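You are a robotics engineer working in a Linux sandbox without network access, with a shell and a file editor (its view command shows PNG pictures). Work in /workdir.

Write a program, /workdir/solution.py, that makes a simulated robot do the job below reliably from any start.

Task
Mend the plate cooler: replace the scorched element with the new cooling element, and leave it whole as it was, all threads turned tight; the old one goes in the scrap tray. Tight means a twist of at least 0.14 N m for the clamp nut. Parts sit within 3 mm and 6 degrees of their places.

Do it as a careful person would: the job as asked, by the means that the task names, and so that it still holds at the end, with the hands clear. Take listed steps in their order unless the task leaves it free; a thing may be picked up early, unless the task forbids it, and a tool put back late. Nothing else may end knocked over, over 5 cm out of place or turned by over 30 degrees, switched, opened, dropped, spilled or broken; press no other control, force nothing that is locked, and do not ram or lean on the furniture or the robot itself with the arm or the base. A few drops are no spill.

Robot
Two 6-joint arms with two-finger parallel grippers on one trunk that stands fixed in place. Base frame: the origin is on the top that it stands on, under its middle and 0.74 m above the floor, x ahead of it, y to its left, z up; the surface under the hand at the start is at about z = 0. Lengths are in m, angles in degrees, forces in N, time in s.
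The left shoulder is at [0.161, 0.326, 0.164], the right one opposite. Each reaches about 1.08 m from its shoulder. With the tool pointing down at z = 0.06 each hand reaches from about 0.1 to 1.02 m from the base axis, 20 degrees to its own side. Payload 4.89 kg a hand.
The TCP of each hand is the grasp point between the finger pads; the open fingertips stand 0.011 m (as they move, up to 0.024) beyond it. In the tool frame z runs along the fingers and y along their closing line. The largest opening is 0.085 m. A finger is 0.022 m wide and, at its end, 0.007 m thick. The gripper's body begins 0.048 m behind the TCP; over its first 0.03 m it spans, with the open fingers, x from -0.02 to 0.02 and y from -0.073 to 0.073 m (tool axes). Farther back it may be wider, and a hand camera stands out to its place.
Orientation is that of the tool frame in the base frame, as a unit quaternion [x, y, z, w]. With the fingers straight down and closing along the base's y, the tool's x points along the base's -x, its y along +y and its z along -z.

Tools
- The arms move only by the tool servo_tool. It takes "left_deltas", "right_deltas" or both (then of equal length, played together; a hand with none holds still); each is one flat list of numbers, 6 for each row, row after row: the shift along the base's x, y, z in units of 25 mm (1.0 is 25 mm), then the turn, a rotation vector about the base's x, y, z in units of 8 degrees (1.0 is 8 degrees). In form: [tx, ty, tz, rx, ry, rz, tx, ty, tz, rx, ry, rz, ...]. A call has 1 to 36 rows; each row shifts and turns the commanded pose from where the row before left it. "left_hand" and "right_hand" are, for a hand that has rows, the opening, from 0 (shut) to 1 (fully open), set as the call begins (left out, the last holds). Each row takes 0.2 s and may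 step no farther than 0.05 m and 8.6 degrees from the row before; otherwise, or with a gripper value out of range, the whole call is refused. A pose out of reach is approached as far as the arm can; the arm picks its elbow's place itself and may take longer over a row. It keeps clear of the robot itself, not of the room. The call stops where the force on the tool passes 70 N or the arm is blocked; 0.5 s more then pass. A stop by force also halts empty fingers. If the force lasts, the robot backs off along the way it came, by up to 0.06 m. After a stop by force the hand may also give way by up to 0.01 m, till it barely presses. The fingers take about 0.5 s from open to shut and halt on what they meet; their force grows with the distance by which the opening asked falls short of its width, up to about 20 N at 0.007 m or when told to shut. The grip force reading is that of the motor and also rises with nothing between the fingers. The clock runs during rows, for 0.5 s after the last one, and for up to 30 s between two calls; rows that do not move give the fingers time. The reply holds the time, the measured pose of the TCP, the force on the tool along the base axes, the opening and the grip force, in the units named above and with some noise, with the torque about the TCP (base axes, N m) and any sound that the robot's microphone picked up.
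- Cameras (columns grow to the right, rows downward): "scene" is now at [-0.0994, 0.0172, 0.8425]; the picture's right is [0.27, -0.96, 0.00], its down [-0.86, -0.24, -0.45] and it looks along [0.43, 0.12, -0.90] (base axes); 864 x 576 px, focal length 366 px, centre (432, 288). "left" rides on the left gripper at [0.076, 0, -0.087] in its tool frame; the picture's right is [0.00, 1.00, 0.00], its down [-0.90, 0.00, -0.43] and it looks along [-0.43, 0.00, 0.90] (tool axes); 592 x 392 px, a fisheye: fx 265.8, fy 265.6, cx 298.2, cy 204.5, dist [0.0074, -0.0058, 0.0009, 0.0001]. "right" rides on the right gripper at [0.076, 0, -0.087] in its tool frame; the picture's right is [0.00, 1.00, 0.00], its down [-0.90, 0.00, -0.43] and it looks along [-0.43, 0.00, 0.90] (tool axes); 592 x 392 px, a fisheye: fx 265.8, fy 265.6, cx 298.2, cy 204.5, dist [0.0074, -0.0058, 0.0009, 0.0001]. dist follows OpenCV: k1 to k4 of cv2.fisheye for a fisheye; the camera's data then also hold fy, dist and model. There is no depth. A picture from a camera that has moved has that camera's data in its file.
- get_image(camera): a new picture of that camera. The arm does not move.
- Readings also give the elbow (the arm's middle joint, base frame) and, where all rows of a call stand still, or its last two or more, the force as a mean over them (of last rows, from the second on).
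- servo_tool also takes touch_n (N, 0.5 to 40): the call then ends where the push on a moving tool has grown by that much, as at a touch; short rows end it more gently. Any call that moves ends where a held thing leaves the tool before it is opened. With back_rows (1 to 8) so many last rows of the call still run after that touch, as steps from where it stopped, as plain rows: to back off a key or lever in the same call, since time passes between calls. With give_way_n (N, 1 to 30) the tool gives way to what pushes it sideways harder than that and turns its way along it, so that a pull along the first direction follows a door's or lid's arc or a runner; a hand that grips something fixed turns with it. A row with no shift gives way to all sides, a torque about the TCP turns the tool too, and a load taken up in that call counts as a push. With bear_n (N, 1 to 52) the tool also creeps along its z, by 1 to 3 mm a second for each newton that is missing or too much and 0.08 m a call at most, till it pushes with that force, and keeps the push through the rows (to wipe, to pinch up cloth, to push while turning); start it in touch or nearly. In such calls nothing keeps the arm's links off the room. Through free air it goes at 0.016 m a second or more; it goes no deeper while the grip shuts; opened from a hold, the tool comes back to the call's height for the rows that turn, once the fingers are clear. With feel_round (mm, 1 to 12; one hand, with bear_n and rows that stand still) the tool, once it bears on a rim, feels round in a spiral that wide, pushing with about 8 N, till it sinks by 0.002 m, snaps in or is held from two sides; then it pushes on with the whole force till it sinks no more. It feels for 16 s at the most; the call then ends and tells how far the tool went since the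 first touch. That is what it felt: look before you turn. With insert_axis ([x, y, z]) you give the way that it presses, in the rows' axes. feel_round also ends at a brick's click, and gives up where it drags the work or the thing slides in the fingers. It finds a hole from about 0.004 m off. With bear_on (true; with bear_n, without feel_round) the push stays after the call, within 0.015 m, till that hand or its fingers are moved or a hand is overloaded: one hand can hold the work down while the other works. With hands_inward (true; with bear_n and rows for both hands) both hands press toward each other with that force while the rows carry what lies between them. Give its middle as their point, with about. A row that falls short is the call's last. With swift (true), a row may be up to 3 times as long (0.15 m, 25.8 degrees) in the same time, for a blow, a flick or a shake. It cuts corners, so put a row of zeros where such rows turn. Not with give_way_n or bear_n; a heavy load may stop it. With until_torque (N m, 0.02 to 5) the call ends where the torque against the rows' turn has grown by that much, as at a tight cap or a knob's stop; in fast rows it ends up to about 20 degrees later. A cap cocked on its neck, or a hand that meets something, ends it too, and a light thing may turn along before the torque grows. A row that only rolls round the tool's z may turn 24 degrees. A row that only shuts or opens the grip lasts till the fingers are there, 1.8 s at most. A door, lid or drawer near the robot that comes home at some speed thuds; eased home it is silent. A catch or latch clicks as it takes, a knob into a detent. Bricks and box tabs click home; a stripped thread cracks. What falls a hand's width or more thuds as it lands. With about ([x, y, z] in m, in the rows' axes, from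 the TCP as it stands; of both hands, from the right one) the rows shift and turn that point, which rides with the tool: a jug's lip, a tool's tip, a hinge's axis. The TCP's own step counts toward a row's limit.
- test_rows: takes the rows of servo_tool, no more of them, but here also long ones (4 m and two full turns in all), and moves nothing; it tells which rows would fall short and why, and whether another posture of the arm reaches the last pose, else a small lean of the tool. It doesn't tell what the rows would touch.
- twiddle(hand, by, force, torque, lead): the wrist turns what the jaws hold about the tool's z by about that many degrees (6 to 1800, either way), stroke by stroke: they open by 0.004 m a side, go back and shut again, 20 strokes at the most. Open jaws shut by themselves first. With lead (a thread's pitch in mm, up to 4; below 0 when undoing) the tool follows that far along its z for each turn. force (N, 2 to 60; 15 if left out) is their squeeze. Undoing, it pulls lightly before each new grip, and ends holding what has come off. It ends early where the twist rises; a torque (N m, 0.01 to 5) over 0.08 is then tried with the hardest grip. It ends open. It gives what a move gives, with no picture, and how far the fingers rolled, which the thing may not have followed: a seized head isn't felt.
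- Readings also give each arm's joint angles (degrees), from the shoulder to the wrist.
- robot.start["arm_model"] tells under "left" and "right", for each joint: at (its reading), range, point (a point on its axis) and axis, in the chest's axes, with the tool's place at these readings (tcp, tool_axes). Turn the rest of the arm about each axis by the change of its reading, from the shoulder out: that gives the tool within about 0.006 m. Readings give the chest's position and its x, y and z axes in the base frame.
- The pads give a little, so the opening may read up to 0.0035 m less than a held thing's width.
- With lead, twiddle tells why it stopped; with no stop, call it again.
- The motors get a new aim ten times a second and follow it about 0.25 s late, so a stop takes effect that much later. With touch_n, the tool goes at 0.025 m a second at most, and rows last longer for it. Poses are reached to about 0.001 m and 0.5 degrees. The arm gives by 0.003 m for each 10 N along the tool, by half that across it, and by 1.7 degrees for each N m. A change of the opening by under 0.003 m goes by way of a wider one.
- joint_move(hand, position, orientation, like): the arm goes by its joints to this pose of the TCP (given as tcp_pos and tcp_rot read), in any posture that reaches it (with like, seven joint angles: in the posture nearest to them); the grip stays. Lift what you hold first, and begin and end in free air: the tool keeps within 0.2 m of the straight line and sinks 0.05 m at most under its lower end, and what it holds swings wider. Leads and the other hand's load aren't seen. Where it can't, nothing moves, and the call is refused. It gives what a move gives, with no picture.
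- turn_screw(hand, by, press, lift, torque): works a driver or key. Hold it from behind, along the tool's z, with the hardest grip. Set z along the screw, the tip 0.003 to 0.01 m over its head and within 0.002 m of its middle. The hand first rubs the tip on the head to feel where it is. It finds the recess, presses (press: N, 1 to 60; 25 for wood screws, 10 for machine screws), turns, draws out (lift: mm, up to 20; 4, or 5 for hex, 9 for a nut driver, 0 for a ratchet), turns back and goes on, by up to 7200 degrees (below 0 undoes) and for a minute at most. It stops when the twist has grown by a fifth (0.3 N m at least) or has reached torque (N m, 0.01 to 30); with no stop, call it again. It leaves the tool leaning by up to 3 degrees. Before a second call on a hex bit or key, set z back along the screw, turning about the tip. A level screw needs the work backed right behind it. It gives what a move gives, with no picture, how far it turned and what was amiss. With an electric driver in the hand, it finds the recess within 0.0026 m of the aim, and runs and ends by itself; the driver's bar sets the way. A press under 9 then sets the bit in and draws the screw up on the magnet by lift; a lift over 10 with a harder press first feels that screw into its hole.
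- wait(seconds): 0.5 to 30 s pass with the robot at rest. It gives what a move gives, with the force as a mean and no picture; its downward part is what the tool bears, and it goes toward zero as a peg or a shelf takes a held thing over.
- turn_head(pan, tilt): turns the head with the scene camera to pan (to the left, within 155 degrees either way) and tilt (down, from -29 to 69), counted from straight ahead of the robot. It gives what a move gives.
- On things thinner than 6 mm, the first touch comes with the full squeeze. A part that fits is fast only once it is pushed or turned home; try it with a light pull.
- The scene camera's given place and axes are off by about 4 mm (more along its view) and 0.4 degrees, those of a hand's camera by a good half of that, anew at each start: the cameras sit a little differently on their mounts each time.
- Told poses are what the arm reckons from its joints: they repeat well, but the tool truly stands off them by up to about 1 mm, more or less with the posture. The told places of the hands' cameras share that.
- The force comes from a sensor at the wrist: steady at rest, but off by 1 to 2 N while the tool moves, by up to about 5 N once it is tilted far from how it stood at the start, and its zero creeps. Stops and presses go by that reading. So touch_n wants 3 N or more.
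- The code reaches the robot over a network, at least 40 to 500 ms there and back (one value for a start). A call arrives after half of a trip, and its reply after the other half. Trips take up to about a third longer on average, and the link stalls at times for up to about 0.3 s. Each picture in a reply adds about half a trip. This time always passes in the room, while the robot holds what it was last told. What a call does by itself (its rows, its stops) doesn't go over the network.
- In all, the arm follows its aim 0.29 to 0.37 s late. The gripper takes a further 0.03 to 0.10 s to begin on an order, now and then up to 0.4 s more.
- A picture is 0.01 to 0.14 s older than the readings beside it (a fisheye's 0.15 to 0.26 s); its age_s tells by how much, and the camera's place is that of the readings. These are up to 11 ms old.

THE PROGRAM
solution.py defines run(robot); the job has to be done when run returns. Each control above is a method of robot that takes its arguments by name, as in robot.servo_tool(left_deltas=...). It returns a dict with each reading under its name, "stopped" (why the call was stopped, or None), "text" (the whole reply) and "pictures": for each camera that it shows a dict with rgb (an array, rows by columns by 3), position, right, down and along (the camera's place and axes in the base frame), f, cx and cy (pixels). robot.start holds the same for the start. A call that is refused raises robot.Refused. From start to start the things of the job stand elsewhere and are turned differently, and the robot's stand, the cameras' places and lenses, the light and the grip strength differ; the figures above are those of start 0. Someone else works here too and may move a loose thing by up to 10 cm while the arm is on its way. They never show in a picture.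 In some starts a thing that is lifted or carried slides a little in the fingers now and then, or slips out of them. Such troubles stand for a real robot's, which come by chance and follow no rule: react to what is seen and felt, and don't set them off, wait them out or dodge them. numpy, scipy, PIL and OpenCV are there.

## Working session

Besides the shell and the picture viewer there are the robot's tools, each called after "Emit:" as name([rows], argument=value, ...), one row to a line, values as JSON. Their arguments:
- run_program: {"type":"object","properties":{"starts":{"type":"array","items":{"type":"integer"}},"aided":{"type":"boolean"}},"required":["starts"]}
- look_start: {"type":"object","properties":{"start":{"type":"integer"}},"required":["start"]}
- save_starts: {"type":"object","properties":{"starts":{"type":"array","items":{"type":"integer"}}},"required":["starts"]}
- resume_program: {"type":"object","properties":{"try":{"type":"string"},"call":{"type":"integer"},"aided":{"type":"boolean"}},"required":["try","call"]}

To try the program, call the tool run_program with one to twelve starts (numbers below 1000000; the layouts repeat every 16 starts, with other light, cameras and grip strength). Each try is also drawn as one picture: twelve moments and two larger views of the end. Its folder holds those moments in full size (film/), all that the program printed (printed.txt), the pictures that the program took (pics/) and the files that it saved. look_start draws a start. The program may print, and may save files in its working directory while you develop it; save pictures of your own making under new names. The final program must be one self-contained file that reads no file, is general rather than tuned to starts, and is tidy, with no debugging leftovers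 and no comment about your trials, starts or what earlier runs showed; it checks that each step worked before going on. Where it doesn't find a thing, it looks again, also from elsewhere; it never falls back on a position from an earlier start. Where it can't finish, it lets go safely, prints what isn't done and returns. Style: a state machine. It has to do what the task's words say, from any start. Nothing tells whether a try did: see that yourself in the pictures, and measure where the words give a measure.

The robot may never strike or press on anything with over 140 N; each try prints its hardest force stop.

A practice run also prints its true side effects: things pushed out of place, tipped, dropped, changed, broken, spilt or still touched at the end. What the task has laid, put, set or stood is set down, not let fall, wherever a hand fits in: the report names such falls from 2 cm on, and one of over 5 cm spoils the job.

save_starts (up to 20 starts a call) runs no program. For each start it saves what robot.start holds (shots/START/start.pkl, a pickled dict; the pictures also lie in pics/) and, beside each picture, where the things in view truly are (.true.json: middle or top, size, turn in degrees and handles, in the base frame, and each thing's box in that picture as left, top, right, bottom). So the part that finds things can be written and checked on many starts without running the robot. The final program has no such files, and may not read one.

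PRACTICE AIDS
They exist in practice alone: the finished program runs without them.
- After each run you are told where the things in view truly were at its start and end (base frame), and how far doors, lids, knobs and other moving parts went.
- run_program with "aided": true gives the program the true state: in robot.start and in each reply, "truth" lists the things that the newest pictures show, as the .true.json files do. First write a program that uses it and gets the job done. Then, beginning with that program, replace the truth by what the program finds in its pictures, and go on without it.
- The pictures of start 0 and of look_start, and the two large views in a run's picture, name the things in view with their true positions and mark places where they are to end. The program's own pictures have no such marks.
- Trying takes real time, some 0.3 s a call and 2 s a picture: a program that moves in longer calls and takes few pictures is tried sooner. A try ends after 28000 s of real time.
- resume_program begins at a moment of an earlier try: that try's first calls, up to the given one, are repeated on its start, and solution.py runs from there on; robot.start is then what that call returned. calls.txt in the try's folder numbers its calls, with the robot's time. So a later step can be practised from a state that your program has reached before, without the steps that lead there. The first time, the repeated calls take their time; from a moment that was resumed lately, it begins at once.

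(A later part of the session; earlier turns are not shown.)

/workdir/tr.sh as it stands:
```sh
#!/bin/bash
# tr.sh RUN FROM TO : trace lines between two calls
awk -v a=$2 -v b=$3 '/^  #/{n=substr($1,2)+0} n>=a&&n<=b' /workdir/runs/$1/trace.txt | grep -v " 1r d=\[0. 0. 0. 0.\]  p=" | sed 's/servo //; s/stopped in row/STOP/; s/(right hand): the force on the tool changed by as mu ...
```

Emit:
run_program(starts=[100,101,102,103,104,105,106,107,108,109,110,111], aided=true)

```text
start 100: the program ran to its end; ended at 545 s after 303 calls; force stops 0; side effects: none; picture: runs/017_start100/film.png
truly, at the start (base frame, m): cooling element middle [0.265, 0.36, 0.022], turned -90.0 degrees; heat sink middle [0.3, 0.17, 0.053], turned -90.0 degrees; square fan middle [0.3, 0.17, 0.075], turned -90.0 degrees; filter guard middle [0.3, 0.17, 0.09], turned -90.0 degrees; stud collar middle [0.325, 0.195, 0.1], turned -90.0 degrees; stud collar middle [0.275, 0.145, 0.1], turned -90.0 degrees; clamp nut middle [0.325, 0.195, 0.113], turned -90.0 degrees; clamp nut middle [0.275, 0.145, 0.113], turned -90.0 degrees; scrap tray top [0.27, -0.05, 0.015], turned 90.0 degrees; cold plate middle [0.3, 0.17, 0.062], turned -90.0 degrees; beige project board middle [0.34, 0.17, 0.01], turned -90.0 degrees; scrap tray middle [0.27, -0.05, 0.02], turned -90.0 degrees; cooler leaflet middle [0.613, 0.158, 0.133], turned -90.0 degrees; grey work sock middle [0.391, 0.701, 0.003], its own corners (two of the hem, then the upper outer ends) [[0.575, 0.649, 0.006], [0.391, 0.79, 0.001], [0.189, 0.693, 0.002], [0.227, 0.622, 0.005]], the middle of its top edge [0.413, 0.689, 0.002], 100% lying open
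truly, at the end (base frame, m): cooling element middle [0.265, 0.36, 0.022], turned -90.0 degrees; heat sink middle [0.299, 0.169, 0.054], turned -90.0 degrees; square fan middle [0.219, 0.289, 0.041], turned 143.0 degrees; filter guard middle [0.424, 0.043, 0.016], turned -90.0 degrees; stud collar middle [0.363, 0.295, 0.017], turned -48.0 degrees; stud collar middle [0.301, 0.043, 0.017], turned 3.0 degrees; clamp nut middle [0.356, 0.043, 0.019], turned 158.0 degrees; clamp nut middle [0.32, 0.295, 0.019], turned 157.0 degrees; scrap tray top [0.27, -0.05, 0.015], turned 90.0 degrees; cold plate middle [0.299, 0.169, 0.062], turned -90.0 degrees; beige project board middle [0.34, 0.17, 0.01], turned -90.0 degrees; cooler leaflet middle [0.613, 0.158, 0.133], turned -90.0 degrees; scrap tray middle [0.27, -0.05, 0.02], turned -90.0 degrees
[241] drop fan carry
[244] ~fan has slipped out of the fingers.
[302] Stopping: the fan lies out of reach.
[302] Not done: take off the fan, take off the heat sink, scrap the scorched element, fit the new element, fit the heat sink, fit the fan, fit the guard, fit the collar, fit the collar, fit the clamp nut, fit the clamp nut, the last check.
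end t=545 calls=303 real=737

start 101: the program ran to its end; ended at 1272 s after 720 calls; force stops 0; side effects: none; picture: runs/017_start101/film.png
truly, at the start (base frame, m): cooling element middle [0.215, 0.31, 0.022], turned -90.0 degrees; heat sink middle [0.25, 0.12, 0.053], turned -90.0 degrees; square fan middle [0.25, 0.12, 0.075], turned -90.0 degrees; filter guard middle [0.25, 0.12, 0.09], turned -90.0 degrees; stud collar middle [0.275, 0.145, 0.1], turned -90.0 degrees; stud collar middle [0.225, 0.095, 0.1], turned -90.0 degrees; clamp nut middle [0.275, 0.145, 0.113], turned -90.0 degrees; clamp nut middle [0.225, 0.095, 0.113], turned -90.0 degrees; scrap tray top [0.22, -0.1, 0.015], turned 90.0 degrees; grey work sock middle [0.341, 0.651, 0.003], its own corners (two of the hem, then the upper outer ends) [[0.525, 0.599, 0.006], [0.341, 0.74, 0.001], [0.139, 0.643, 0.002], [0.177, 0.572, 0.005]], the middle of its top edge [0.363, 0.639, 0.002], 100% lying open; orange t-shirt middle [0.333, -0.411, 0.046], its own corners (two of the hem, then the upper outer ends) [[0.326, -0.315, 0.008], [0.352, -0.421, 0.006], [0.202, -0.329, 0.016], [0.395, -0.341, 0.005]], the middle of its top edge [0.296, -0.521, 0.008], 12% lying open; grey work sock middle [0.341, 0.776, 0.003], its own corners (two of the hem, then the upper outer ends) [[0.525, 0.724, 0.006], [0.341, 0.865, 0.001], [0.139, 0.768, 0.002], [0.177, 0.697, 0.005]], the middle of its top edge [0.363, 0.764, 0.002], 100% lying open; washing basket middle [0.308, -0.527, 0.043], turned 178.0 degrees
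truly, at the end (base frame, m): cooling element middle [0.251, 0.12, 0.039], turned -90.0 degrees; heat sink middle [0.25, 0.12, 0.054], turned -90.0 degrees; square fan middle [0.25, 0.119, 0.075], turned -91.0 degrees; filter guard middle [0.25, 0.12, 0.09], turned -90.0 degrees; stud collar middle [0.275, 0.144, 0.1], turned -72.0 degrees; stud collar middle [0.225, 0.094, 0.1], turned 31.0 degrees; clamp nut middle [0.275, 0.145, 0.113], turned -23.0 degrees; clamp nut middle [0.225, 0.095, 0.113], turned -57.0 degrees; scorched element middle [0.22, -0.101, 0.017], turned -90.0 degrees; scrap tray top [0.22, -0.1, 0.015], turned 90.0 degrees; scrap tray middle [0.22, -0.1, 0.02], turned -90.0 degrees; cold plate middle [0.25, 0.12, 0.062], turned -90.0 degrees; beige project board middle [0.29, 0.12, 0.01], turned -90.0 degrees; orange t-shirt middle [0.333, -0.411, 0.046], its own corners (two of the hem, then the upper outer ends) [[0.326, -0.315, 0.008], [0.352, -0.421, 0.006], [0.202, -0.329, 0.016], [0.395, -0.341, 0.005]], the middle of its top edge [0.296, -0.521, 0.008], 12% lying open; cooler leaflet middle [0.565, 0.12, 0.133], turned -90.0 degrees; green wiping cloth middle [0.017, 0.776, 0.02], its own corners [[-0.006, 0.851, 0.01], [-0.076, 0.706, 0.005], [0.106, 0.707, 0.014], [0.085, 0.851, 0.042]], 30% lying open
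[408] drop collar up
[411] ~collar has slipped out of the fingers.
[485] drop clamp nut carry
[488] ~clamp nut has slipped out of the fingers.
[719] The cooler is mended.
end t=1272 calls=720 real=1734

start 102: the program ran to its end; ended at 1168 s after 692 calls; force stops 0; side effects: none; picture: runs/017_start102/film.png
truly, at the start (base frame, m): cooling element middle [0.265, 0.36, 0.022], turned -90.0 degrees; heat sink middle [0.3, 0.17, 0.053], turned -90.0 degrees; square fan middle [0.3, 0.17, 0.075], turned -90.0 degrees; filter guard middle [0.3, 0.17, 0.09], turned -90.0 degrees; stud collar middle [0.325, 0.195, 0.1], turned -90.0 degrees; stud collar middle [0.275, 0.145, 0.1], turned -90.0 degrees; clamp nut middle [0.325, 0.195, 0.113], turned -90.0 degrees; clamp nut middle [0.275, 0.145, 0.113], turned -90.0 degrees; scrap tray top [0.27, -0.05, 0.015], turned 90.0 degrees; grey work sock middle [0.391, 0.701, 0.003], its own corners (two of the hem, then the upper outer ends) [[0.575, 0.649, 0.006], [0.391, 0.79, 0.001], [0.189, 0.693, 0.002], [0.227, 0.622, 0.005]], the middle of its top edge [0.413, 0.689, 0.002], 100% lying open; scrap tray middle [0.27, -0.05, 0.02], turned -90.0 degrees; grey work sock middle [0.391, 0.826, 0.003], its own corners (two of the hem, then the upper outer ends) [[0.575, 0.774, 0.006], [0.391, 0.915, 0.001], [0.189, 0.818, 0.002], [0.227, 0.747, 0.005]], the middle of its top edge [0.413, 0.814, 0.002], 100% lying open; cooler leaflet middle [0.615, 0.17, 0.133], turned -90.0 degrees; cold plate middle [0.3, 0.17, 0.062], turned -90.0 degrees; beige project board middle [0.34, 0.17, 0.01], turned -90.0 degrees
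truly, at the end (base frame, m): cooling element middle [0.3, 0.171, 0.039], turned -91.0 degrees; heat sink middle [0.301, 0.171, 0.054], turned 89.0 degrees; square fan middle [0.3, 0.171, 0.075], turned -91.0 degrees; filter guard middle [0.3, 0.171, 0.09], turned -91.0 degrees; stud collar middle [0.325, 0.196, 0.1], turned -68.0 degrees; stud collar middle [0.274, 0.146, 0.1], turned -65.0 degrees; clamp nut middle [0.325, 0.196, 0.113], turned -109.0 degrees; clamp nut middle [0.275, 0.146, 0.113], turned -50.0 degrees; scorched element middle [0.27, -0.049, 0.017], turned -90.0 degrees; scrap tray top [0.27, -0.05, 0.015], turned 90.0 degrees; scrap tray middle [0.27, -0.05, 0.02], turned -90.0 degrees; cold plate middle [0.3, 0.171, 0.062], turned -91.0 degrees; beige project board middle [0.34, 0.171, 0.01], turned -90.0 degrees; orange t-shirt middle [0.363, -0.357, 0.048], its own corners (two of the hem, then the upper outer ends) [[0.354, -0.263, 0.007], [0.382, -0.368, 0.006], [0.233, -0.277, 0.016], [0.422, -0.288, 0.005]], the middle of its top edge [0.33, -0.468, 0.009], 12% lying open; cooler leaflet middle [0.615, 0.17, 0.133], turned -90.0 degrees
[189] drop collar up
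[192] ~collar has slipped out of the fingers.
[379] drop heat sink carry
[382] ~heat sink has slipped out of the fingers.
[691] The cooler is mended.
end t=1168 calls=692 real=1612

start 103: the program ran to its end; ended at 1066 s after 637 calls; force stops 0; side effects: none; picture: runs/017_start103/film.png
truly, at the start (base frame, m): cooling element middle [0.215, 0.31, 0.022], turned -90.0 degrees; heat sink middle [0.25, 0.12, 0.053], turned -90.0 degrees; square fan middle [0.25, 0.12, 0.075], turned -90.0 degrees; filter guard middle [0.25, 0.12, 0.09], turned -90.0 degrees; stud collar middle [0.275, 0.145, 0.1], turned -90.0 degrees; stud collar middle [0.225, 0.095, 0.1], turned -90.0 degrees; clamp nut middle [0.275, 0.145, 0.113], turned -90.0 degrees; clamp nut middle [0.225, 0.095, 0.113], turned -90.0 degrees; scrap tray top [0.22, -0.1, 0.015], turned 90.0 degrees; orange t-shirt middle [0.333, -0.411, 0.046], its own corners (two of the hem, then the upper outer ends) [[0.326, -0.315, 0.008], [0.352, -0.421, 0.006], [0.202, -0.329, 0.016], [0.395, -0.341, 0.005]], the middle of its top edge [0.296, -0.521, 0.008], 12% lying open; grey work sock middle [0.341, 0.651, 0.003], its own corners (two of the hem, then the upper outer ends) [[0.525, 0.599, 0.006], [0.341, 0.74, 0.001], [0.139, 0.643, 0.002], [0.177, 0.572, 0.005]], the middle of its top edge [0.363, 0.639, 0.002], 100% lying open; grey work sock middle [0.341, 0.776, 0.003], its own corners (two of the hem, then the upper outer ends) [[0.525, 0.724, 0.006], [0.341, 0.865, 0.001], [0.139, 0.768, 0.002], [0.177, 0.697, 0.005]], the middle of its top edge [0.363, 0.764, 0.002], 100% lying open
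truly, at the end (base frame, m): cooling element middle [0.25, 0.119, 0.039], turned -90.0 degrees; heat sink middle [0.25, 0.12, 0.054], turned -90.0 degrees; square fan middle [0.25, 0.12, 0.075], turned -90.0 degrees; filter guard middle [0.25, 0.119, 0.09], turned -90.0 degrees; stud collar middle [0.275, 0.144, 0.1], turned -62.0 degrees; stud collar middle [0.224, 0.094, 0.1], turned -66.0 degrees; clamp nut middle [0.275, 0.145, 0.113], turned -68.0 degrees; clamp nut middle [0.225, 0.094, 0.113], turned 3.0 degrees; scorched element middle [0.219, -0.1, 0.017], turned -90.0 degrees; scrap tray top [0.22, -0.1, 0.015], turned 90.0 degrees; scrap tray middle [0.22, -0.1, 0.02], turned -90.0 degrees; cold plate middle [0.25, 0.119, 0.062], turned -90.0 degrees; beige project board middle [0.29, 0.12, 0.01], turned -90.0 degrees; orange t-shirt middle [0.333, -0.411, 0.046], its own corners (two of the hem, then the upper outer ends) [[0.326, -0.315, 0.008], [0.352, -0.421, 0.006], [0.202, -0.329, 0.016], [0.395, -0.341, 0.005]], the middle of its top edge [0.296, -0.521, 0.008], 12% lying open; cooler leaflet middle [0.565, 0.12, 0.133], turned -90.0 degrees; green wiping cloth middle [0.017, 0.776, 0.02], its own corners [[-0.006, 0.851, 0.01], [-0.076, 0.706, 0.005], [0.106, 0.707, 0.014], [0.085, 0.851, 0.042]], 30% lying open
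[244] drop fan down
[247] ~fan has slipped out of the fingers.
[401] drop guard down
[404] ~guard has slipped out of the fingers.
[636] The cooler is mended.
end t=1066 calls=637 real=1474

start 104: the program ran to its end; ended at 1390 s after 704 calls; force stops 0; side effects: none; picture: runs/017_start104/film.png
truly, at the start (base frame, m): cooling element middle [0.265, 0.36, 0.022], turned -90.0 degrees; heat sink middle [0.3, 0.17, 0.053], turned -90.0 degrees; square fan middle [0.3, 0.17, 0.075], turned -90.0 degrees; filter guard middle [0.3, 0.17, 0.09], turned -90.0 degrees; stud collar middle [0.325, 0.195, 0.1], turned -90.0 degrees; stud collar middle [0.275, 0.145, 0.1], turned -90.0 degrees; clamp nut middle [0.325, 0.195, 0.113], turned -90.0 degrees; clamp nut middle [0.275, 0.145, 0.113], turned -90.0 degrees; scrap tray top [0.27, -0.05, 0.015], turned 90.0 degrees; cold plate middle [0.3, 0.17, 0.062], turned -90.0 degrees; beige project board middle [0.34, 0.17, 0.01], turned -90.0 degrees; scrap tray middle [0.27, -0.05, 0.02], turned -90.0 degrees; cooler leaflet middle [0.615, 0.17, 0.133], turned -90.0 degrees; grey work sock middle [0.391, 0.701, 0.003], its own corners (two of the hem, then the upper outer ends) [[0.575, 0.649, 0.006], [0.391, 0.79, 0.001], [0.189, 0.693, 0.002], [0.227, 0.622, 0.005]], the middle of its top edge [0.413, 0.689, 0.002], 100% lying open; grey work sock middle [0.391, 0.826, 0.003], its own corners (two of the hem, then the upper outer ends) [[0.575, 0.774, 0.006], [0.391, 0.915, 0.001], [0.189, 0.818, 0.002], [0.227, 0.747, 0.005]], the middle of its top edge [0.413, 0.814, 0.002], 100% lying open
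truly, at the end (base frame, m): cooling element middle [0.299, 0.17, 0.039], turned -91.0 degrees; heat sink middle [0.299, 0.17, 0.054], turned -91.0 degrees; square fan middle [0.299, 0.17, 0.075], turned -91.0 degrees; filter guard middle [0.299, 0.17, 0.09], turned 179.0 degrees; stud collar middle [0.324, 0.195, 0.1], turned -98.0 degrees; stud collar middle [0.274, 0.145, 0.1], turned -40.0 degrees; clamp nut middle [0.325, 0.195, 0.113], turned -158.0 degrees; clamp nut middle [0.274, 0.145, 0.113], turned -31.0 degrees; scorched element middle [0.27, -0.05, 0.017], turned -90.0 degrees; scrap tray top [0.27, -0.05, 0.015], turned 90.0 degrees; scrap tray middle [0.27, -0.05, 0.02], turned -90.0 degrees; cold plate middle [0.3, 0.17, 0.062], turned -91.0 degrees; beige project board middle [0.34, 0.17, 0.01], turned -90.0 degrees; orange t-shirt middle [0.363, -0.357, 0.048], its own corners (two of the hem, then the upper outer ends) [[0.354, -0.263, 0.007], [0.382, -0.368, 0.006], [0.233, -0.277, 0.016], [0.422, -0.288, 0.005]], the middle of its top edge [0.33, -0.468, 0.009], 12% lying open; cooler leaflet middle [0.615, 0.17, 0.133], turned -90.0 degrees
[190] drop collar down
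[193] ~collar has slipped out of the fingers.
[340] ~fingers met something on their way round the heat sink.
[442] drop guard carry
[445] ~guard has slipped out of the fingers.
[703] The cooler is mended.
end t=1390 calls=704 real=1762

start 105: the program ran to its end; ended at 1071 s after 646 calls; force stops 0; side effects: none; picture: runs/017_start105/film.png
truly, at the start (base frame, m): cooling element middle [0.265, 0.36, 0.022], turned -90.0 degrees; heat sink middle [0.3, 0.17, 0.053], turned -90.0 degrees; square fan middle [0.3, 0.17, 0.075], turned -90.0 degrees; filter guard middle [0.3, 0.17, 0.09], turned -90.0 degrees; stud collar middle [0.325, 0.195, 0.1], turned -90.0 degrees; stud collar middle [0.275, 0.145, 0.1], turned -90.0 degrees; clamp nut middle [0.325, 0.195, 0.113], turned -90.0 degrees; clamp nut middle [0.275, 0.145, 0.113], turned -90.0 degrees; scrap tray top [0.27, -0.05, 0.015], turned 90.0 degrees; cold plate middle [0.3, 0.17, 0.062], turned -90.0 degrees; cooler leaflet middle [0.615, 0.17, 0.133], turned -90.0 degrees; beige project board middle [0.34, 0.17, 0.01], turned -90.0 degrees; scrap tray middle [0.27, -0.05, 0.02], turned -90.0 degrees
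truly, at the end (base frame, m): cooling element middle [0.301, 0.17, 0.039], turned -90.0 degrees; heat sink middle [0.301, 0.17, 0.054], turned -91.0 degrees; square fan middle [0.3, 0.17, 0.075], turned -90.0 degrees; filter guard middle [0.3, 0.169, 0.09], turned -90.0 degrees; stud collar middle [0.325, 0.194, 0.1], turned -66.0 degrees; stud collar middle [0.275, 0.144, 0.1], turned -62.0 degrees; clamp nut middle [0.326, 0.195, 0.113], turned -95.0 degrees; clamp nut middle [0.276, 0.145, 0.113], turned 58.0 degrees; scorched element middle [0.27, -0.05, 0.017], turned -90.0 degrees; scrap tray top [0.27, -0.05, 0.015], turned 90.0 degrees; scrap tray middle [0.27, -0.05, 0.02], turned -90.0 degrees; cold plate middle [0.301, 0.17, 0.062], turned -90.0 degrees; beige project board middle [0.34, 0.17, 0.01], turned -90.0 degrees; orange t-shirt middle [0.363, -0.357, 0.048], its own corners (two of the hem, then the upper outer ends) [[0.354, -0.263, 0.007], [0.382, -0.368, 0.006], [0.233, -0.277, 0.016], [0.422, -0.288, 0.005]], the middle of its top edge [0.33, -0.468, 0.009], 12% lying open; cooler leaflet middle [0.615, 0.17, 0.133], turned -90.0 degrees
[285] drop scorched element down
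[288] ~scorched element has slipped out of the fingers.
[547] drop clamp nut carry
[550] ~clamp nut has slipped out of the fingers.
[645] The cooler is mended.
end t=1071 calls=646 real=1487

start 106: the program ran to its end; ended at 1205 s after 757 calls; force stops 0; side effects: none; picture: runs/017_start106/film.png
truly, at the start (base frame, m): cooling element middle [0.265, 0.36, 0.022], turned -90.0 degrees; heat sink middle [0.3, 0.17, 0.053], turned -90.0 degrees; square fan middle [0.3, 0.17, 0.075], turned -90.0 degrees; filter guard middle [0.3, 0.17, 0.09], turned -90.0 degrees; stud collar middle [0.325, 0.195, 0.1], turned -90.0 degrees; stud collar middle [0.275, 0.145, 0.1], turned -90.0 degrees; clamp nut middle [0.325, 0.195, 0.113], turned -90.0 degrees; clamp nut middle [0.275, 0.145, 0.113], turned -90.0 degrees; scrap tray top [0.27, -0.05, 0.015], turned 90.0 degrees; cold plate middle [0.3, 0.17, 0.062], turned -90.0 degrees; cooler leaflet middle [0.615, 0.17, 0.133], turned -90.0 degrees; beige project board middle [0.34, 0.17, 0.01], turned -90.0 degrees; scrap tray middle [0.27, -0.05, 0.02], turned -90.0 degrees; grey work sock middle [0.39, 0.701, 0.003], its own corners (two of the hem, then the upper outer ends) [[0.575, 0.649, 0.006], [0.391, 0.79, 0.001], [0.189, 0.693, 0.002], [0.227, 0.622, 0.005]], the middle of its top edge [0.413, 0.689, 0.002], 100% lying open
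truly, at the end (base frame, m): cooling element middle [0.3, 0.17, 0.039], turned -90.0 degrees; heat sink middle [0.301, 0.17, 0.054], turned -90.0 degrees; square fan middle [0.3, 0.17, 0.075], turned -90.0 degrees; filter guard middle [0.3, 0.17, 0.09], turned -90.0 degrees; stud collar middle [0.325, 0.195, 0.1], turned -48.0 degrees; stud collar middle [0.275, 0.145, 0.1], turned -23.0 degrees; clamp nut middle [0.325, 0.195, 0.113], turned -142.0 degrees; clamp nut middle [0.275, 0.145, 0.113], turned 16.0 degrees; scorched element middle [0.27, -0.049, 0.017], turned -90.0 degrees; scrap tray top [0.27, -0.05, 0.015], turned 90.0 degrees; scrap tray middle [0.27, -0.05, 0.02], turned -90.0 degrees; cold plate middle [0.3, 0.17, 0.062], turned -90.0 degrees; beige project board middle [0.34, 0.17, 0.01], turned -90.0 degrees; orange t-shirt middle [0.362, -0.357, 0.047], its own corners (two of the hem, then the upper outer ends) [[0.354, -0.263, 0.007], [0.382, -0.367, 0.006], [0.233, -0.277, 0.016], [0.422, -0.287, 0.005]], the middle of its top edge [0.33, -0.467, 0.009], 12% lying open; cooler leaflet middle [0.615, 0.17, 0.133], turned -90.0 degrees
[189] drop collar down
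[192] ~collar has slipped out of the fingers.
[344] drop heat sink carry
[347] ~heat sink has slipped out of the fingers.
[556] ~clamp nut has slid in the fingers.
[756] The cooler is mended.
end t=1205 calls=757 real=1589

start 107: the program ran to its end; ended at 1201 s after 655 calls; force stops 0; side effects: none; picture: runs/017_start107/film.png
truly, at the start (base frame, m): cooling element middle [0.265, 0.36, 0.022], turned -90.0 degrees; heat sink middle [0.3, 0.17, 0.053], turned -90.0 degrees; square fan middle [0.3, 0.17, 0.075], turned -90.0 degrees; filter guard middle [0.3, 0.17, 0.09], turned -90.0 degrees; stud collar middle [0.325, 0.195, 0.1], turned -90.0 degrees; stud collar middle [0.275, 0.145, 0.1], turned -90.0 degrees; clamp nut middle [0.325, 0.195, 0.113], turned -90.0 degrees; clamp nut middle [0.275, 0.145, 0.113], turned -90.0 degrees; scrap tray top [0.27, -0.05, 0.015], turned 90.0 degrees; cold plate middle [0.3, 0.17, 0.062], turned -90.0 degrees; beige project board middle [0.34, 0.17, 0.01], turned -90.0 degrees; cooler leaflet middle [0.615, 0.17, 0.133], turned -90.0 degrees; scrap tray middle [0.27, -0.05, 0.02], turned -90.0 degrees; grey work sock middle [0.391, 0.701, 0.003], its own corners (two of the hem, then the upper outer ends) [[0.575, 0.649, 0.006], [0.391, 0.79, 0.001], [0.189, 0.693, 0.002], [0.227, 0.622, 0.005]], the middle of its top edge [0.413, 0.689, 0.002], 100% lying open; grey work sock middle [0.391, 0.826, 0.003], its own corners (two of the hem, then the upper outer ends) [[0.575, 0.774, 0.006], [0.391, 0.915, 0.001], [0.189, 0.818, 0.002], [0.227, 0.747, 0.005]], the middle of its top edge [0.413, 0.814, 0.002], 100% lying open
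truly, at the end (base frame, m): cooling element middle [0.3, 0.17, 0.039], turned -91.0 degrees; heat sink middle [0.299, 0.17, 0.054], turned -91.0 degrees; square fan middle [0.3, 0.17, 0.075], turned -91.0 degrees; filter guard middle [0.3, 0.17, 0.09], turned -91.0 degrees; stud collar middle [0.325, 0.195, 0.1], turned 22.0 degrees; stud collar middle [0.274, 0.145, 0.1], turned -23.0 degrees; clamp nut middle [0.325, 0.195, 0.113], turned -110.0 degrees; clamp nut middle [0.275, 0.145, 0.113], turned -30.0 degrees; scorched element middle [0.27, -0.05, 0.017], turned -90.0 degrees; scrap tray top [0.27, -0.05, 0.015], turned 90.0 degrees; scrap tray middle [0.27, -0.05, 0.02], turned -90.0 degrees; cold plate middle [0.3, 0.17, 0.062], turned -91.0 degrees; beige project board middle [0.34, 0.17, 0.01], turned -90.0 degrees; orange t-shirt middle [0.363, -0.357, 0.048], its own corners (two of the hem, then the upper outer ends) [[0.354, -0.263, 0.007], [0.382, -0.368, 0.006], [0.233, -0.277, 0.016], [0.422, -0.288, 0.005]], the middle of its top edge [0.33, -0.468, 0.009], 12% lying open; cooler leaflet middle [0.615, 0.17, 0.133], turned -90.0 degrees
[203] drop collar carry
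[206] ~collar has slipped out of the fingers.
[227] ~fingers met something on their way round the collar.
[321] drop heat sink down
[324] ~heat sink has slipped out of the fingers.
[399] ~fingers met something on their way round the heat sink.
[654] The cooler is mended.
end t=1201 calls=655 real=1577

start 108: the program ran to its end; ended at 1845 s after 902 calls; force stops 0; side effects: none; picture: runs/017_start108/film.png
truly, at the start (base frame, m): cooling element middle [0.265, 0.36, 0.022], turned -90.0 degrees; heat sink middle [0.3, 0.17, 0.053], turned -90.0 degrees; square fan middle [0.3, 0.17, 0.075], turned -90.0 degrees; filter guard middle [0.3, 0.17, 0.09], turned -90.0 degrees; stud collar middle [0.325, 0.195, 0.1], turned -90.0 degrees; stud collar middle [0.275, 0.145, 0.1], turned -90.0 degrees; clamp nut middle [0.325, 0.195, 0.113], turned -90.0 degrees; clamp nut middle [0.275, 0.145, 0.113], turned -90.0 degrees; scrap tray top [0.27, -0.05, 0.015], turned 90.0 degrees; scrap tray middle [0.27, -0.05, 0.02], turned -90.0 degrees; cold plate middle [0.3, 0.17, 0.062], turned -90.0 degrees; beige project board middle [0.34, 0.17, 0.01], turned -90.0 degrees; cooler leaflet middle [0.615, 0.17, 0.133], turned -90.0 degrees; grey work sock middle [0.391, 0.701, 0.003], its own corners (two of the hem, then the upper outer ends) [[0.575, 0.649, 0.006], [0.391, 0.79, 0.001], [0.189, 0.693, 0.002], [0.227, 0.622, 0.005]], the middle of its top edge [0.413, 0.689, 0.002], 100% lying open
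truly, at the end (base frame, m): cooling element middle [0.301, 0.171, 0.039], turned -90.0 degrees; heat sink middle [0.301, 0.172, 0.054], turned -91.0 degrees; square fan middle [0.3, 0.171, 0.075], turned -91.0 degrees; filter guard middle [0.3, 0.171, 0.09], turned -91.0 degrees; stud collar middle [0.325, 0.195, 0.1], turned -84.0 degrees; stud collar middle [0.274, 0.146, 0.1], turned -48.0 degrees; clamp nut middle [0.325, 0.196, 0.113], turned 19.0 degrees; clamp nut middle [0.275, 0.146, 0.113], turned 11.0 degrees; scorched element middle [0.27, -0.048, 0.017], turned -90.0 degrees; scrap tray top [0.27, -0.05, 0.015], turned 90.0 degrees; scrap tray middle [0.27, -0.05, 0.02], turned -90.0 degrees; cold plate middle [0.3, 0.171, 0.062], turned -90.0 degrees; beige project board middle [0.34, 0.171, 0.01], turned -90.0 degrees; orange t-shirt middle [0.362, -0.357, 0.047], its own corners (two of the hem, then the upper outer ends) [[0.354, -0.263, 0.008], [0.382, -0.368, 0.006], [0.233, -0.277, 0.016], [0.422, -0.288, 0.005]], the middle of its top edge [0.33, -0.468, 0.009], 12% lying open; cooler leaflet middle [0.615, 0.17, 0.133], turned -90.0 degrees
[271] ~heat sink is caught on the cooler.
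[378] ~fingers did not meet the heat sink.
[484] drop collar carry
[487] ~collar has slipped out of the fingers.
[575] drop clamp nut carry
[578] ~clamp nut has slipped out of the fingers.
[614] ~fingers did not meet the clamp nut.
[700] ~clamp nut has slid in the fingers.
[901] The cooler is mended.
end t=1845 calls=902 real=2401

start 109: the program ran to its end; ended at 896 s after 464 calls; force stops 0; side effects: none; picture: runs/017_start109/film.png
truly, at the start (base frame, m): cooling element middle [0.265, 0.36, 0.022], turned -90.0 degrees; heat sink middle [0.3, 0.17, 0.053], turned -90.0 degrees; square fan middle [0.3, 0.17, 0.075], turned -90.0 degrees; filter guard middle [0.3, 0.17, 0.09], turned -90.0 degrees; stud collar middle [0.325, 0.195, 0.1], turned -90.0 degrees; stud collar middle [0.275, 0.145, 0.1], turned -90.0 degrees; clamp nut middle [0.325, 0.195, 0.113], turned -90.0 degrees; clamp nut middle [0.275, 0.145, 0.113], turned -90.0 degrees; scrap tray top [0.27, -0.05, 0.015], turned 90.0 degrees; cold plate middle [0.3, 0.17, 0.062], turned -90.0 degrees; beige project board middle [0.34, 0.17, 0.01], turned -90.0 degrees; scrap tray middle [0.27, -0.05, 0.02], turned -90.0 degrees; grey work sock middle [0.391, 0.701, 0.003], its own corners (two of the hem, then the upper outer ends) [[0.575, 0.649, 0.006], [0.391, 0.79, 0.001], [0.189, 0.693, 0.002], [0.227, 0.622, 0.005]], the middle of its top edge [0.413, 0.689, 0.002], 100% lying open; cooler leaflet middle [0.615, 0.17, 0.133], turned -90.0 degrees; grey work sock middle [0.391, 0.826, 0.003], its own corners (two of the hem, then the upper outer ends) [[0.575, 0.774, 0.006], [0.391, 0.915, 0.001], [0.189, 0.818, 0.002], [0.227, 0.747, 0.005]], the middle of its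 top edge [0.413, 0.814, 0.002], 100% lying open
truly, at the end (base frame, m): cooling element middle [0.265, 0.36, 0.022], turned -90.0 degrees; heat sink middle [0.299, 0.17, 0.054], turned -89.0 degrees; square fan middle [0.299, 0.17, 0.076], turned -89.0 degrees; filter guard middle [0.323, 0.146, 0.09], turned -88.0 degrees; stud collar middle [0.364, 0.296, 0.017], turned -47.0 degrees; stud collar middle [0.3, 0.044, 0.017], turned -10.0 degrees; clamp nut middle [0.357, 0.044, 0.019], turned 156.0 degrees; clamp nut middle [0.321, 0.296, 0.019], turned 135.0 degrees; scrap tray top [0.27, -0.05, 0.015], turned 90.0 degrees; cold plate middle [0.3, 0.17, 0.062], turned -90.0 degrees; beige project board middle [0.34, 0.17, 0.01], turned -90.0 degrees; scrap tray middle [0.27, -0.05, 0.02], turned -90.0 degrees; cooler leaflet middle [0.615, 0.17, 0.133], turned -90.0 degrees
[222] drop guard carry
[225] ~guard has slipped out of the fingers.
[245] ~fingers met something on their way round the guard.
[262] ~fingers met something on their way round the guard.
[279] ~fingers met something on their way round the guard.
[296] ~fingers met something on their way round the guard.
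[313] ~fingers met something on their way round the guard.
[330] ~fingers met something on their way round the guard.
[346] ~hand met something on its way to the guard.
[362] ~hand met something on its way to the guard.
[379] ~fingers met something on their way round the guard.
[395] ~hand met something on its way to the guard.
[412] ~fingers met something on their way round the guard.
[429] ~fingers met something on their way round the guard.
[446] ~fingers met something on their way round the guard.
[463] ~fingers met something on their way round the guard.
[463] Stopping: the same step has failed again and again.
[463] Not done: take off the guard, take off the fan, take off the heat sink, scrap the scorched element, fit the new element, fit the heat sink, fit the fan, fit the guard, fit the collar, fit the collar, fit the clamp nut, fit the clamp nut, the last check.
end t=896 calls=464 real=1121

start 110: the program ran to its end; ended at 1425 s after 749 calls; force stops 0; side effects: none; picture: runs/017_start110/film.png
truly, at the start (base frame, m): cooling element middle [0.265, 0.36, 0.022], turned -90.0 degrees; heat sink middle [0.3, 0.17, 0.053], turned -90.0 degrees; square fan middle [0.3, 0.17, 0.075], turned -90.0 degrees; filter guard middle [0.3, 0.17, 0.09], turned -90.0 degrees; stud collar middle [0.275, 0.145, 0.1], turned -90.0 degrees; clamp nut middle [0.325, 0.195, 0.113], turned -90.0 degrees; clamp nut middle [0.275, 0.145, 0.113], turned -90.0 degrees; scrap tray top [0.27, -0.05, 0.015], turned 90.0 degrees; cooler leaflet middle [0.615, 0.17, 0.133], turned -90.0 degrees; scrap tray middle [0.27, -0.05, 0.02], turned -90.0 degrees; beige project board middle [0.34, 0.17, 0.01], turned -90.0 degrees; cold plate middle [0.3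, 0.17, 0.062], turned -90.0 degrees
truly, at the end (base frame, m): cooling element middle [0.3, 0.17, 0.039], turned -91.0 degrees; heat sink middle [0.3, 0.17, 0.054], turned -91.0 degrees; square fan middle [0.3, 0.17, 0.075], turned -91.0 degrees; filter guard middle [0.3, 0.17, 0.09], turned -91.0 degrees; stud collar middle [0.326, 0.194, 0.1], turned -38.0 degrees; stud collar middle [0.274, 0.145, 0.1], turned -22.0 degrees; clamp nut middle [0.325, 0.195, 0.113], turned -102.0 degrees; clamp nut middle [0.275, 0.145, 0.113], turned 59.0 degrees; scorched element middle [0.271, -0.051, 0.017], turned -90.0 degrees; scrap tray top [0.27, -0.05, 0.015], turned 90.0 degrees; scrap tray middle [0.27, -0.05, 0.02], turned -90.0 degrees; cold plate middle [0.3, 0.17, 0.062], turned -91.0 degrees; beige project board middle [0.34, 0.17, 0.01], turned -90.0 degrees; orange t-shirt middle [0.362, -0.357, 0.047], its own corners (two of the hem, then the upper outer ends) [[0.354, -0.263, 0.008], [0.382, -0.368, 0.006], [0.233, -0.277, 0.016], [0.422, -0.288, 0.005]], the middle of its top edge [0.33, -0.468, 0.009], 12% lying open; cooler leaflet middle [0.615, 0.17, 0.133], turned -90.0 degrees
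[332] ~heat sink has slid in the fingers.
[395] drop fan down
[398] ~fan has slipped out of the fingers.
[602] ~clamp nut has slid in the fingers.
[748] The cooler is mended.
end t=1425 calls=749 real=1882

start 111: the program ran to its end; ended at 1392 s after 739 calls; force stops 0; side effects: none; picture: runs/017_start111/film.png
truly, at the start (base frame, m): cooling element middle [0.265, 0.36, 0.022], turned -90.0 degrees; heat sink middle [0.3, 0.17, 0.053], turned -90.0 degrees; square fan middle [0.3, 0.17, 0.075], turned -90.0 degrees; filter guard middle [0.3, 0.17, 0.09], turned -90.0 degrees; stud collar middle [0.325, 0.195, 0.1], turned -90.0 degrees; stud collar middle [0.275, 0.145, 0.1], turned -90.0 degrees; clamp nut middle [0.325, 0.195, 0.113], turned -90.0 degrees; clamp nut middle [0.275, 0.145, 0.113], turned -90.0 degrees; scrap tray top [0.27, -0.05, 0.015], turned 90.0 degrees; grey work sock middle [0.39, 0.701, 0.003], its own corners (two of the hem, then the upper outer ends) [[0.575, 0.649, 0.006], [0.391, 0.79, 0.001], [0.189, 0.693, 0.002], [0.227, 0.622, 0.005]], the middle of its top edge [0.413, 0.689, 0.002], 100% lying open; cold plate middle [0.3, 0.17, 0.062], turned -90.0 degrees; cooler leaflet middle [0.615, 0.17, 0.133], turned -90.0 degrees; beige project board middle [0.34, 0.17, 0.01], turned -90.0 degrees; scrap tray middle [0.27, -0.05, 0.02], turned -90.0 degrees
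truly, at the end (base frame, m): cooling element middle [0.3, 0.17, 0.039], turned -90.0 degrees; heat sink middle [0.3, 0.17, 0.054], turned -90.0 degrees; square fan middle [0.3, 0.171, 0.075], turned -90.0 degrees; filter guard middle [0.3, 0.171, 0.09], turned -90.0 degrees; stud collar middle [0.325, 0.196, 0.1], turned -60.0 degrees; stud collar middle [0.275, 0.145, 0.1], turned -49.0 degrees; clamp nut middle [0.325, 0.195, 0.113], turned -43.0 degrees; clamp nut middle [0.275, 0.145, 0.113], turned -66.0 degrees; scorched element middle [0.27, -0.05, 0.017], turned -90.0 degrees; scrap tray top [0.27, -0.05, 0.015], turned 90.0 degrees; scrap tray middle [0.27, -0.05, 0.02], turned -90.0 degrees; cold plate middle [0.3, 0.17, 0.062], turned -89.0 degrees; beige project board middle [0.34, 0.17, 0.01], turned -90.0 degrees; orange t-shirt middle [0.362, -0.357, 0.047], its own corners (two of the hem, then the upper outer ends) [[0.354, -0.263, 0.007], [0.382, -0.367, 0.006], [0.233, -0.277, 0.016], [0.422, -0.287, 0.005]], the middle of its top edge [0.33, -0.467, 0.009], 12% lying open; cooler leaflet middle [0.615, 0.17, 0.133], turned -90.0 degrees
[116] drop clamp nut carry
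[119] ~clamp nut has slipped out of the fingers.
[500] drop fan up
[503] ~fan has slipped out of the fingers.
[738] The cooler is mended.
end t=1392 calls=739 real=1932
```

```bash
cd /workdir; ./tr.sh 017_start100 238 303 200 | grep -v "^ #.*r d=" ; echo ------; ./tr.sh 017_start109 218 262 220
```

```text
 #239 pic 
STATE lay_aside fan left=11 call=240 real=617
 best_grasp [421.8, 295.0, 32.5, 0.1, 0.0, 0.0] pitch 0->0 snug True cost 0.0
 best_grasp [421.8, 295.0, 32.5, 0.1, 0.0, 0.0] pitch 0->0 snug True cost 0.0
 best_grasp [421.8, 295.0, 32.5, 0.1, 0.0, -0.0] pitch 0->0 snug True cost 0.0
 best_grasp [421.8, 295.0, 32.5, 0.1, 0.0, -0.0] pitch 0->0 snug True cost 0.0
DROP fan (11, 'carry', 0.22009446095383167)
PRINT drop fan carry
PRINT Trying again: the fan has slipped out of the fingers.
STATE search fan left=11 call=244 real=621
 #248 pic squarefan:[219,289,41],143.0,90
 sightings fan []
 #251 pic 
 #254 pic 
 #257 pic 
 #260 pic 
 locate fan line [422.3, 294.7, 14.5]..[422.3, 294.7, 124.5] r=0.05 -> None
 #263 pic 
 #266 pic 
 #269 pic 
 #272 pic 
 locate fan line [298.1, 168.5, 34.5]..[298.1, 168.5, 124.5] r=0.022 -> None
 #275 pic 
 sightings fan [[419.3, 44.1, 21.5]]
 #278 pic 
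 #281 pic 
 #284 pic 
 #287 pic 
 locate fan line [422.5, 41.7, 14.5]..[371.5, 80.6, 124.5] r=0.022 -> None
 #290 pic 
 sightings fan [[215.2, 282.6, 21.5], [213.1, 275.4, 21.5], [146.8, 586.1, 21.5]]
 #293 pic 
 #296 pic 
 #299 pic 
 #302 pic 
 locate fan line [214.4, 280.7, 14.5]..[225.8, 310.3, 124.5] r=0.022 -> [210.1, 281.5, 40.3, 131.8, -60.1, 66.7] mid [217.5, 288.2, 40.4] tilt 90
STATE pick_up fan left=11 call=302 real=728
 best_grasp [226.5, 296.3, 45.6, 221.9, -23.5, 25.7] pitch -35->55 snug False cost inf
PRINT Stopping: the fan lies out of reach.
STATE give_up fan left=11 call=302 real=728
PRINT Not done: take off the fan, take off the heat sink, scrap the scorched element, fit the new element, fit the heat sink, fit the fan, fit the guard, fit the collar, fit the collar, fit the clamp 
STATE withdraw fan left=11 call=302 real=728
------
 #218 t=376 1r d=[0. 0. 0. 0.] {'h': 0.0} p=[298.9 169.2 106.3] [0 0 0] F=[0.0, 0.2, 1.8] Tz=0.0 w=59.2 g=36.1 
 #220 pic heatsink:[299,169,53],-89.0,0 squarefan:[300,169,75],-90.0,0 filterguard:[299,169,90],-90.0,0
 #221 t=380 11r d=[-0.1 -0. 52.5 -0.1] {'touch_n': 3.5} p=[298.6 168.8 158.7] [0 0 0] F=[-0.2, 1.0, -0.2] Tz=-0.01 w=59.2 g=35.8 
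STATE lay_aside guard left=12 call=221 real=567
 best_grasp [422.6, 43.7, 31.9, 0.1, 0.0, 0.0] pitch 0->0 snug True cost 0.0
 best_grasp [422.6, 43.7, 31.9, 0.1, 0.0, 0.0] pitch 0->0 snug True cost 0.0
 best_grasp [422.6, 43.7, 31.9, 0.1, 0.0, -0.0] pitch 0->0 snug True cost 0.0
 best_grasp [422.6, 43.7, 31.9, 0.1, 0.0, -0.0] pitch 0->0 snug True cost 0.0
 #222 t=381 1r d=[20.7 -20.9 -0. -0. ] p=[319.1 148.1 158.5] [0 0 0] F=[-0.6, 0.9, -0.6] Tz=0.02 w=59.2 g=36.3 
DROP guard (12, 'carry', 0.24895864273753363)
PRINT drop guard carry
 #223 t=382 2r d=[41.6 -41.8 -0. -0.1] {'h': 0.76} p=[360.6 106.2 159. ] [0 0 0] F=[-1.2, 0.4, 0.1] Tz=0.01 w=64.8 g=0.1 
 #224 t=384 3r d=[62.3 -62.6 0. -0.1] p=[423.5 43.5 158.9] [0 0 0] F=[-0.3, 0.5, -0.3] Tz=0.0 w=64.8 g=0.0 
 #225 t=386 3r d=[0. 0. 0. 0.] {'h': 0.0} p=[423.2 43.7 158.7] [0 0 0] F=[-0.5, 0.9, -0.2] Tz=0.0 w=0.0 g=22.8 
PRINT Trying again: the guard has slipped out of the fingers.
STATE search guard left=12 call=225 real=571
 #226 t=387 2r d=[-0.2 0.1 24.7 0.1] p=[423.6 43.3 183.1] [0 0 0] F=[-0.4, 0.4, -0.9] Tz=-0.01 w=0.0 g=22.4 
 #227 t=388 3r d=[46. 0.1 48.1 -0. ] {'h': 0.0} p=[468.6 43.8 231.3] [0 0 0] F=[-1.6, 0.7, -0.1] Tz=-0.02 w=0.0 g=22.9 
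 #229 pic heatsink:[299,169,54],-89.0,0 squarefan:[300,169,76],-90.0,0 filterguard:[324,144,90],-89.0,0
 sightings guard [[341.9, 181.6, 16.1], [309.6, 164.1, 16.1], [294.2, 206.4, 16.1]]
 #230 t=392 4r d=[-59.7 64.2 -48. 0.1] {'h': 0.0} p=[409.2 107.4 182.8] [0 0 0] F=[-0.2, 0.6, -0.1] Tz=0.01 w=0.0 g=22.9 
 #232 pic 
 #233 t=395 4r d=[-65.1 70.5 0.3 0.1] {'h': 0.0} p=[343.5 177.6 183.3] [0 0 0] F=[-0.1, -0.2, -0.5] Tz=0.01 w=0.0 g=23.0 
 #235 pic 
 #236 t=398 4r d=[65.2 70.3 -0. -0.2] {'h': 0.0} p=[409.1 248.5 183.2] [0 0 0] F=[-0.4, 0.9, -0.9] Tz=0.0 w=0.0 g=22.6 
 #238 pic 
 #239 t=401 3r d=[30.1 -70.3 0. 0.1] {'h': 0.0} p=[439.2 178. 182.9] [0 0 0] F=[-0.6, 0.6, -0.5] Tz=0.0 w=0.0 g=23.0 
 #241 pic 
 locate guard line [341.6, 182.4, 14.4]..[358.2, 133.0, 124.4] r=0.022 -> [323.4, 143.8, 85.5, 91.5, 0.5, -0.1] mid [323.4, 143.7, 90.2] tilt 0
STATE pick_up guard left=12 call=241 real=598
 best_grasp [323.4, 143.7, 106.0, -88.5, 0.0, -0.0] pitch 0->0 snug True cost 0.4
 #242 t=413 12r d=[-115.7 -34.3 0.2 -88.5] {'h': 0.84} p=[324.3 144.2 183.2] [-88 0 0] F=[-1.0, 0.2, -0.8] Tz=0.01 w=71.6 g=0.0 
 #244 t=419 22r d=[-0.6 -0.3 -63.8 -0.1] {'touch_n': 5.0} p=[324.2 143.3 120.6] [-89 0 0] F=[-0.2, 0.4, 2.1] Tz=0.0 w=71.6 g=0.1 
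 #245 t=420 3r d=[0. 0. -13.4 0. ] {'touch_n': 6.0} p=[325.4 143.5 116.4] [-89 0 0] F=[2.0, 1.1, -0.6] Tz=0.01 w=71.2 g=0.2 STOP 3 
PRINT Trying again: the fingers met something on their way round the guard.
STATE search guard left=12 call=245 real=609
 #246 t=422 5r d=[0. 0. 67. 0.] p=[324. 143.7 184.3] [-89 0 0] F=[-0.6, 1.0, -0.1] Tz=0.0 w=71.6 g=0.1 
 #247 t=425 12r d=[40.9 -44.6 47.6 88.5] {'h': 0.0} p=[365. 98.6 232.1] [0 0 0] F=[-0.3, 0.0, 0.1] Tz=0.0 w=0.0 g=28.6 
 #249 pic heatsink:[299,169,54],-90.0,0 squarefan:[299,169,76],-90.0,0 filterguard:[323,144,90],-89.0,0
 #250 t=428 4r d=[-65.3 70.2 -0.4 -0.1] {'h': 0.0} p=[298.9 169.7 231.5] [0 0 0] F=[-0.4, 0.4, 0.1] Tz=0.01 w=0.0 g=28.0 
 #252 pic 
 #253 t=431 4r d=[65.2 69.7 -0.1 -0. ] {'h': 0.0} p=[364.4 239. 231.4] [0 0 0] F=[-0.4, -0.2, 0.0] Tz=0.0 w=0.0 g=28.0 
 #255 pic 
 #256 t=434 3r d=[30.1 -69.9 -0.1 0. ] {'h': 0.0} p=[395.1 168.9 231.6] [0 0 0] F=[-0.5, 0.8, -0.2] Tz=0.0 w=0.0 g=28.4 
 #258 pic 
 locate guard line [298.5, 169.1, 34.4]..[298.5, 169.1, 124.4] r=0.022 -> [322.3, 143.7, 85.6, 1.5, 0.2, 0.4] mid [322.3, 143.7, 90.3] tilt 0
STATE pick_up guard left=12 call=258 real=628
 best_grasp [322.3, 143.7, 106.1, 1.5, 0.0, -0.0] pitch 0->0 snug True cost 0.0
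 #259 t=444 4r d=[-72.5 -25.4 -48.1 1.5] {'h': 0.84} p=[322.1 143.6 183.3] [1 0 0] F=[-0.9, 0.9, 0.1] Tz=0.03 w=72.4 g=0.1 
 #261 t=450 22r d=[0. 0. -63.9 0.1] {'touch_n': 5.0} p=[322.4 143.6 119.6] [1 0 0] F=[-0.3, 0.2, 0.0] Tz=0.02 w=72.4 g=0.1 
 #262 t=451 3r d=[-0. 0. -13.4 0. ] {'touch_n': 6.0} p=[322.4 143.2 116.6] [1 0 0] F=[-0.2, 0.5, -1.3] Tz=0.0 w=72.4 g=0.0 STOP 3 
PRINT Trying again: the fingers met something on their way round the guard.
STATE search guard left=12 call=262 real=636
```

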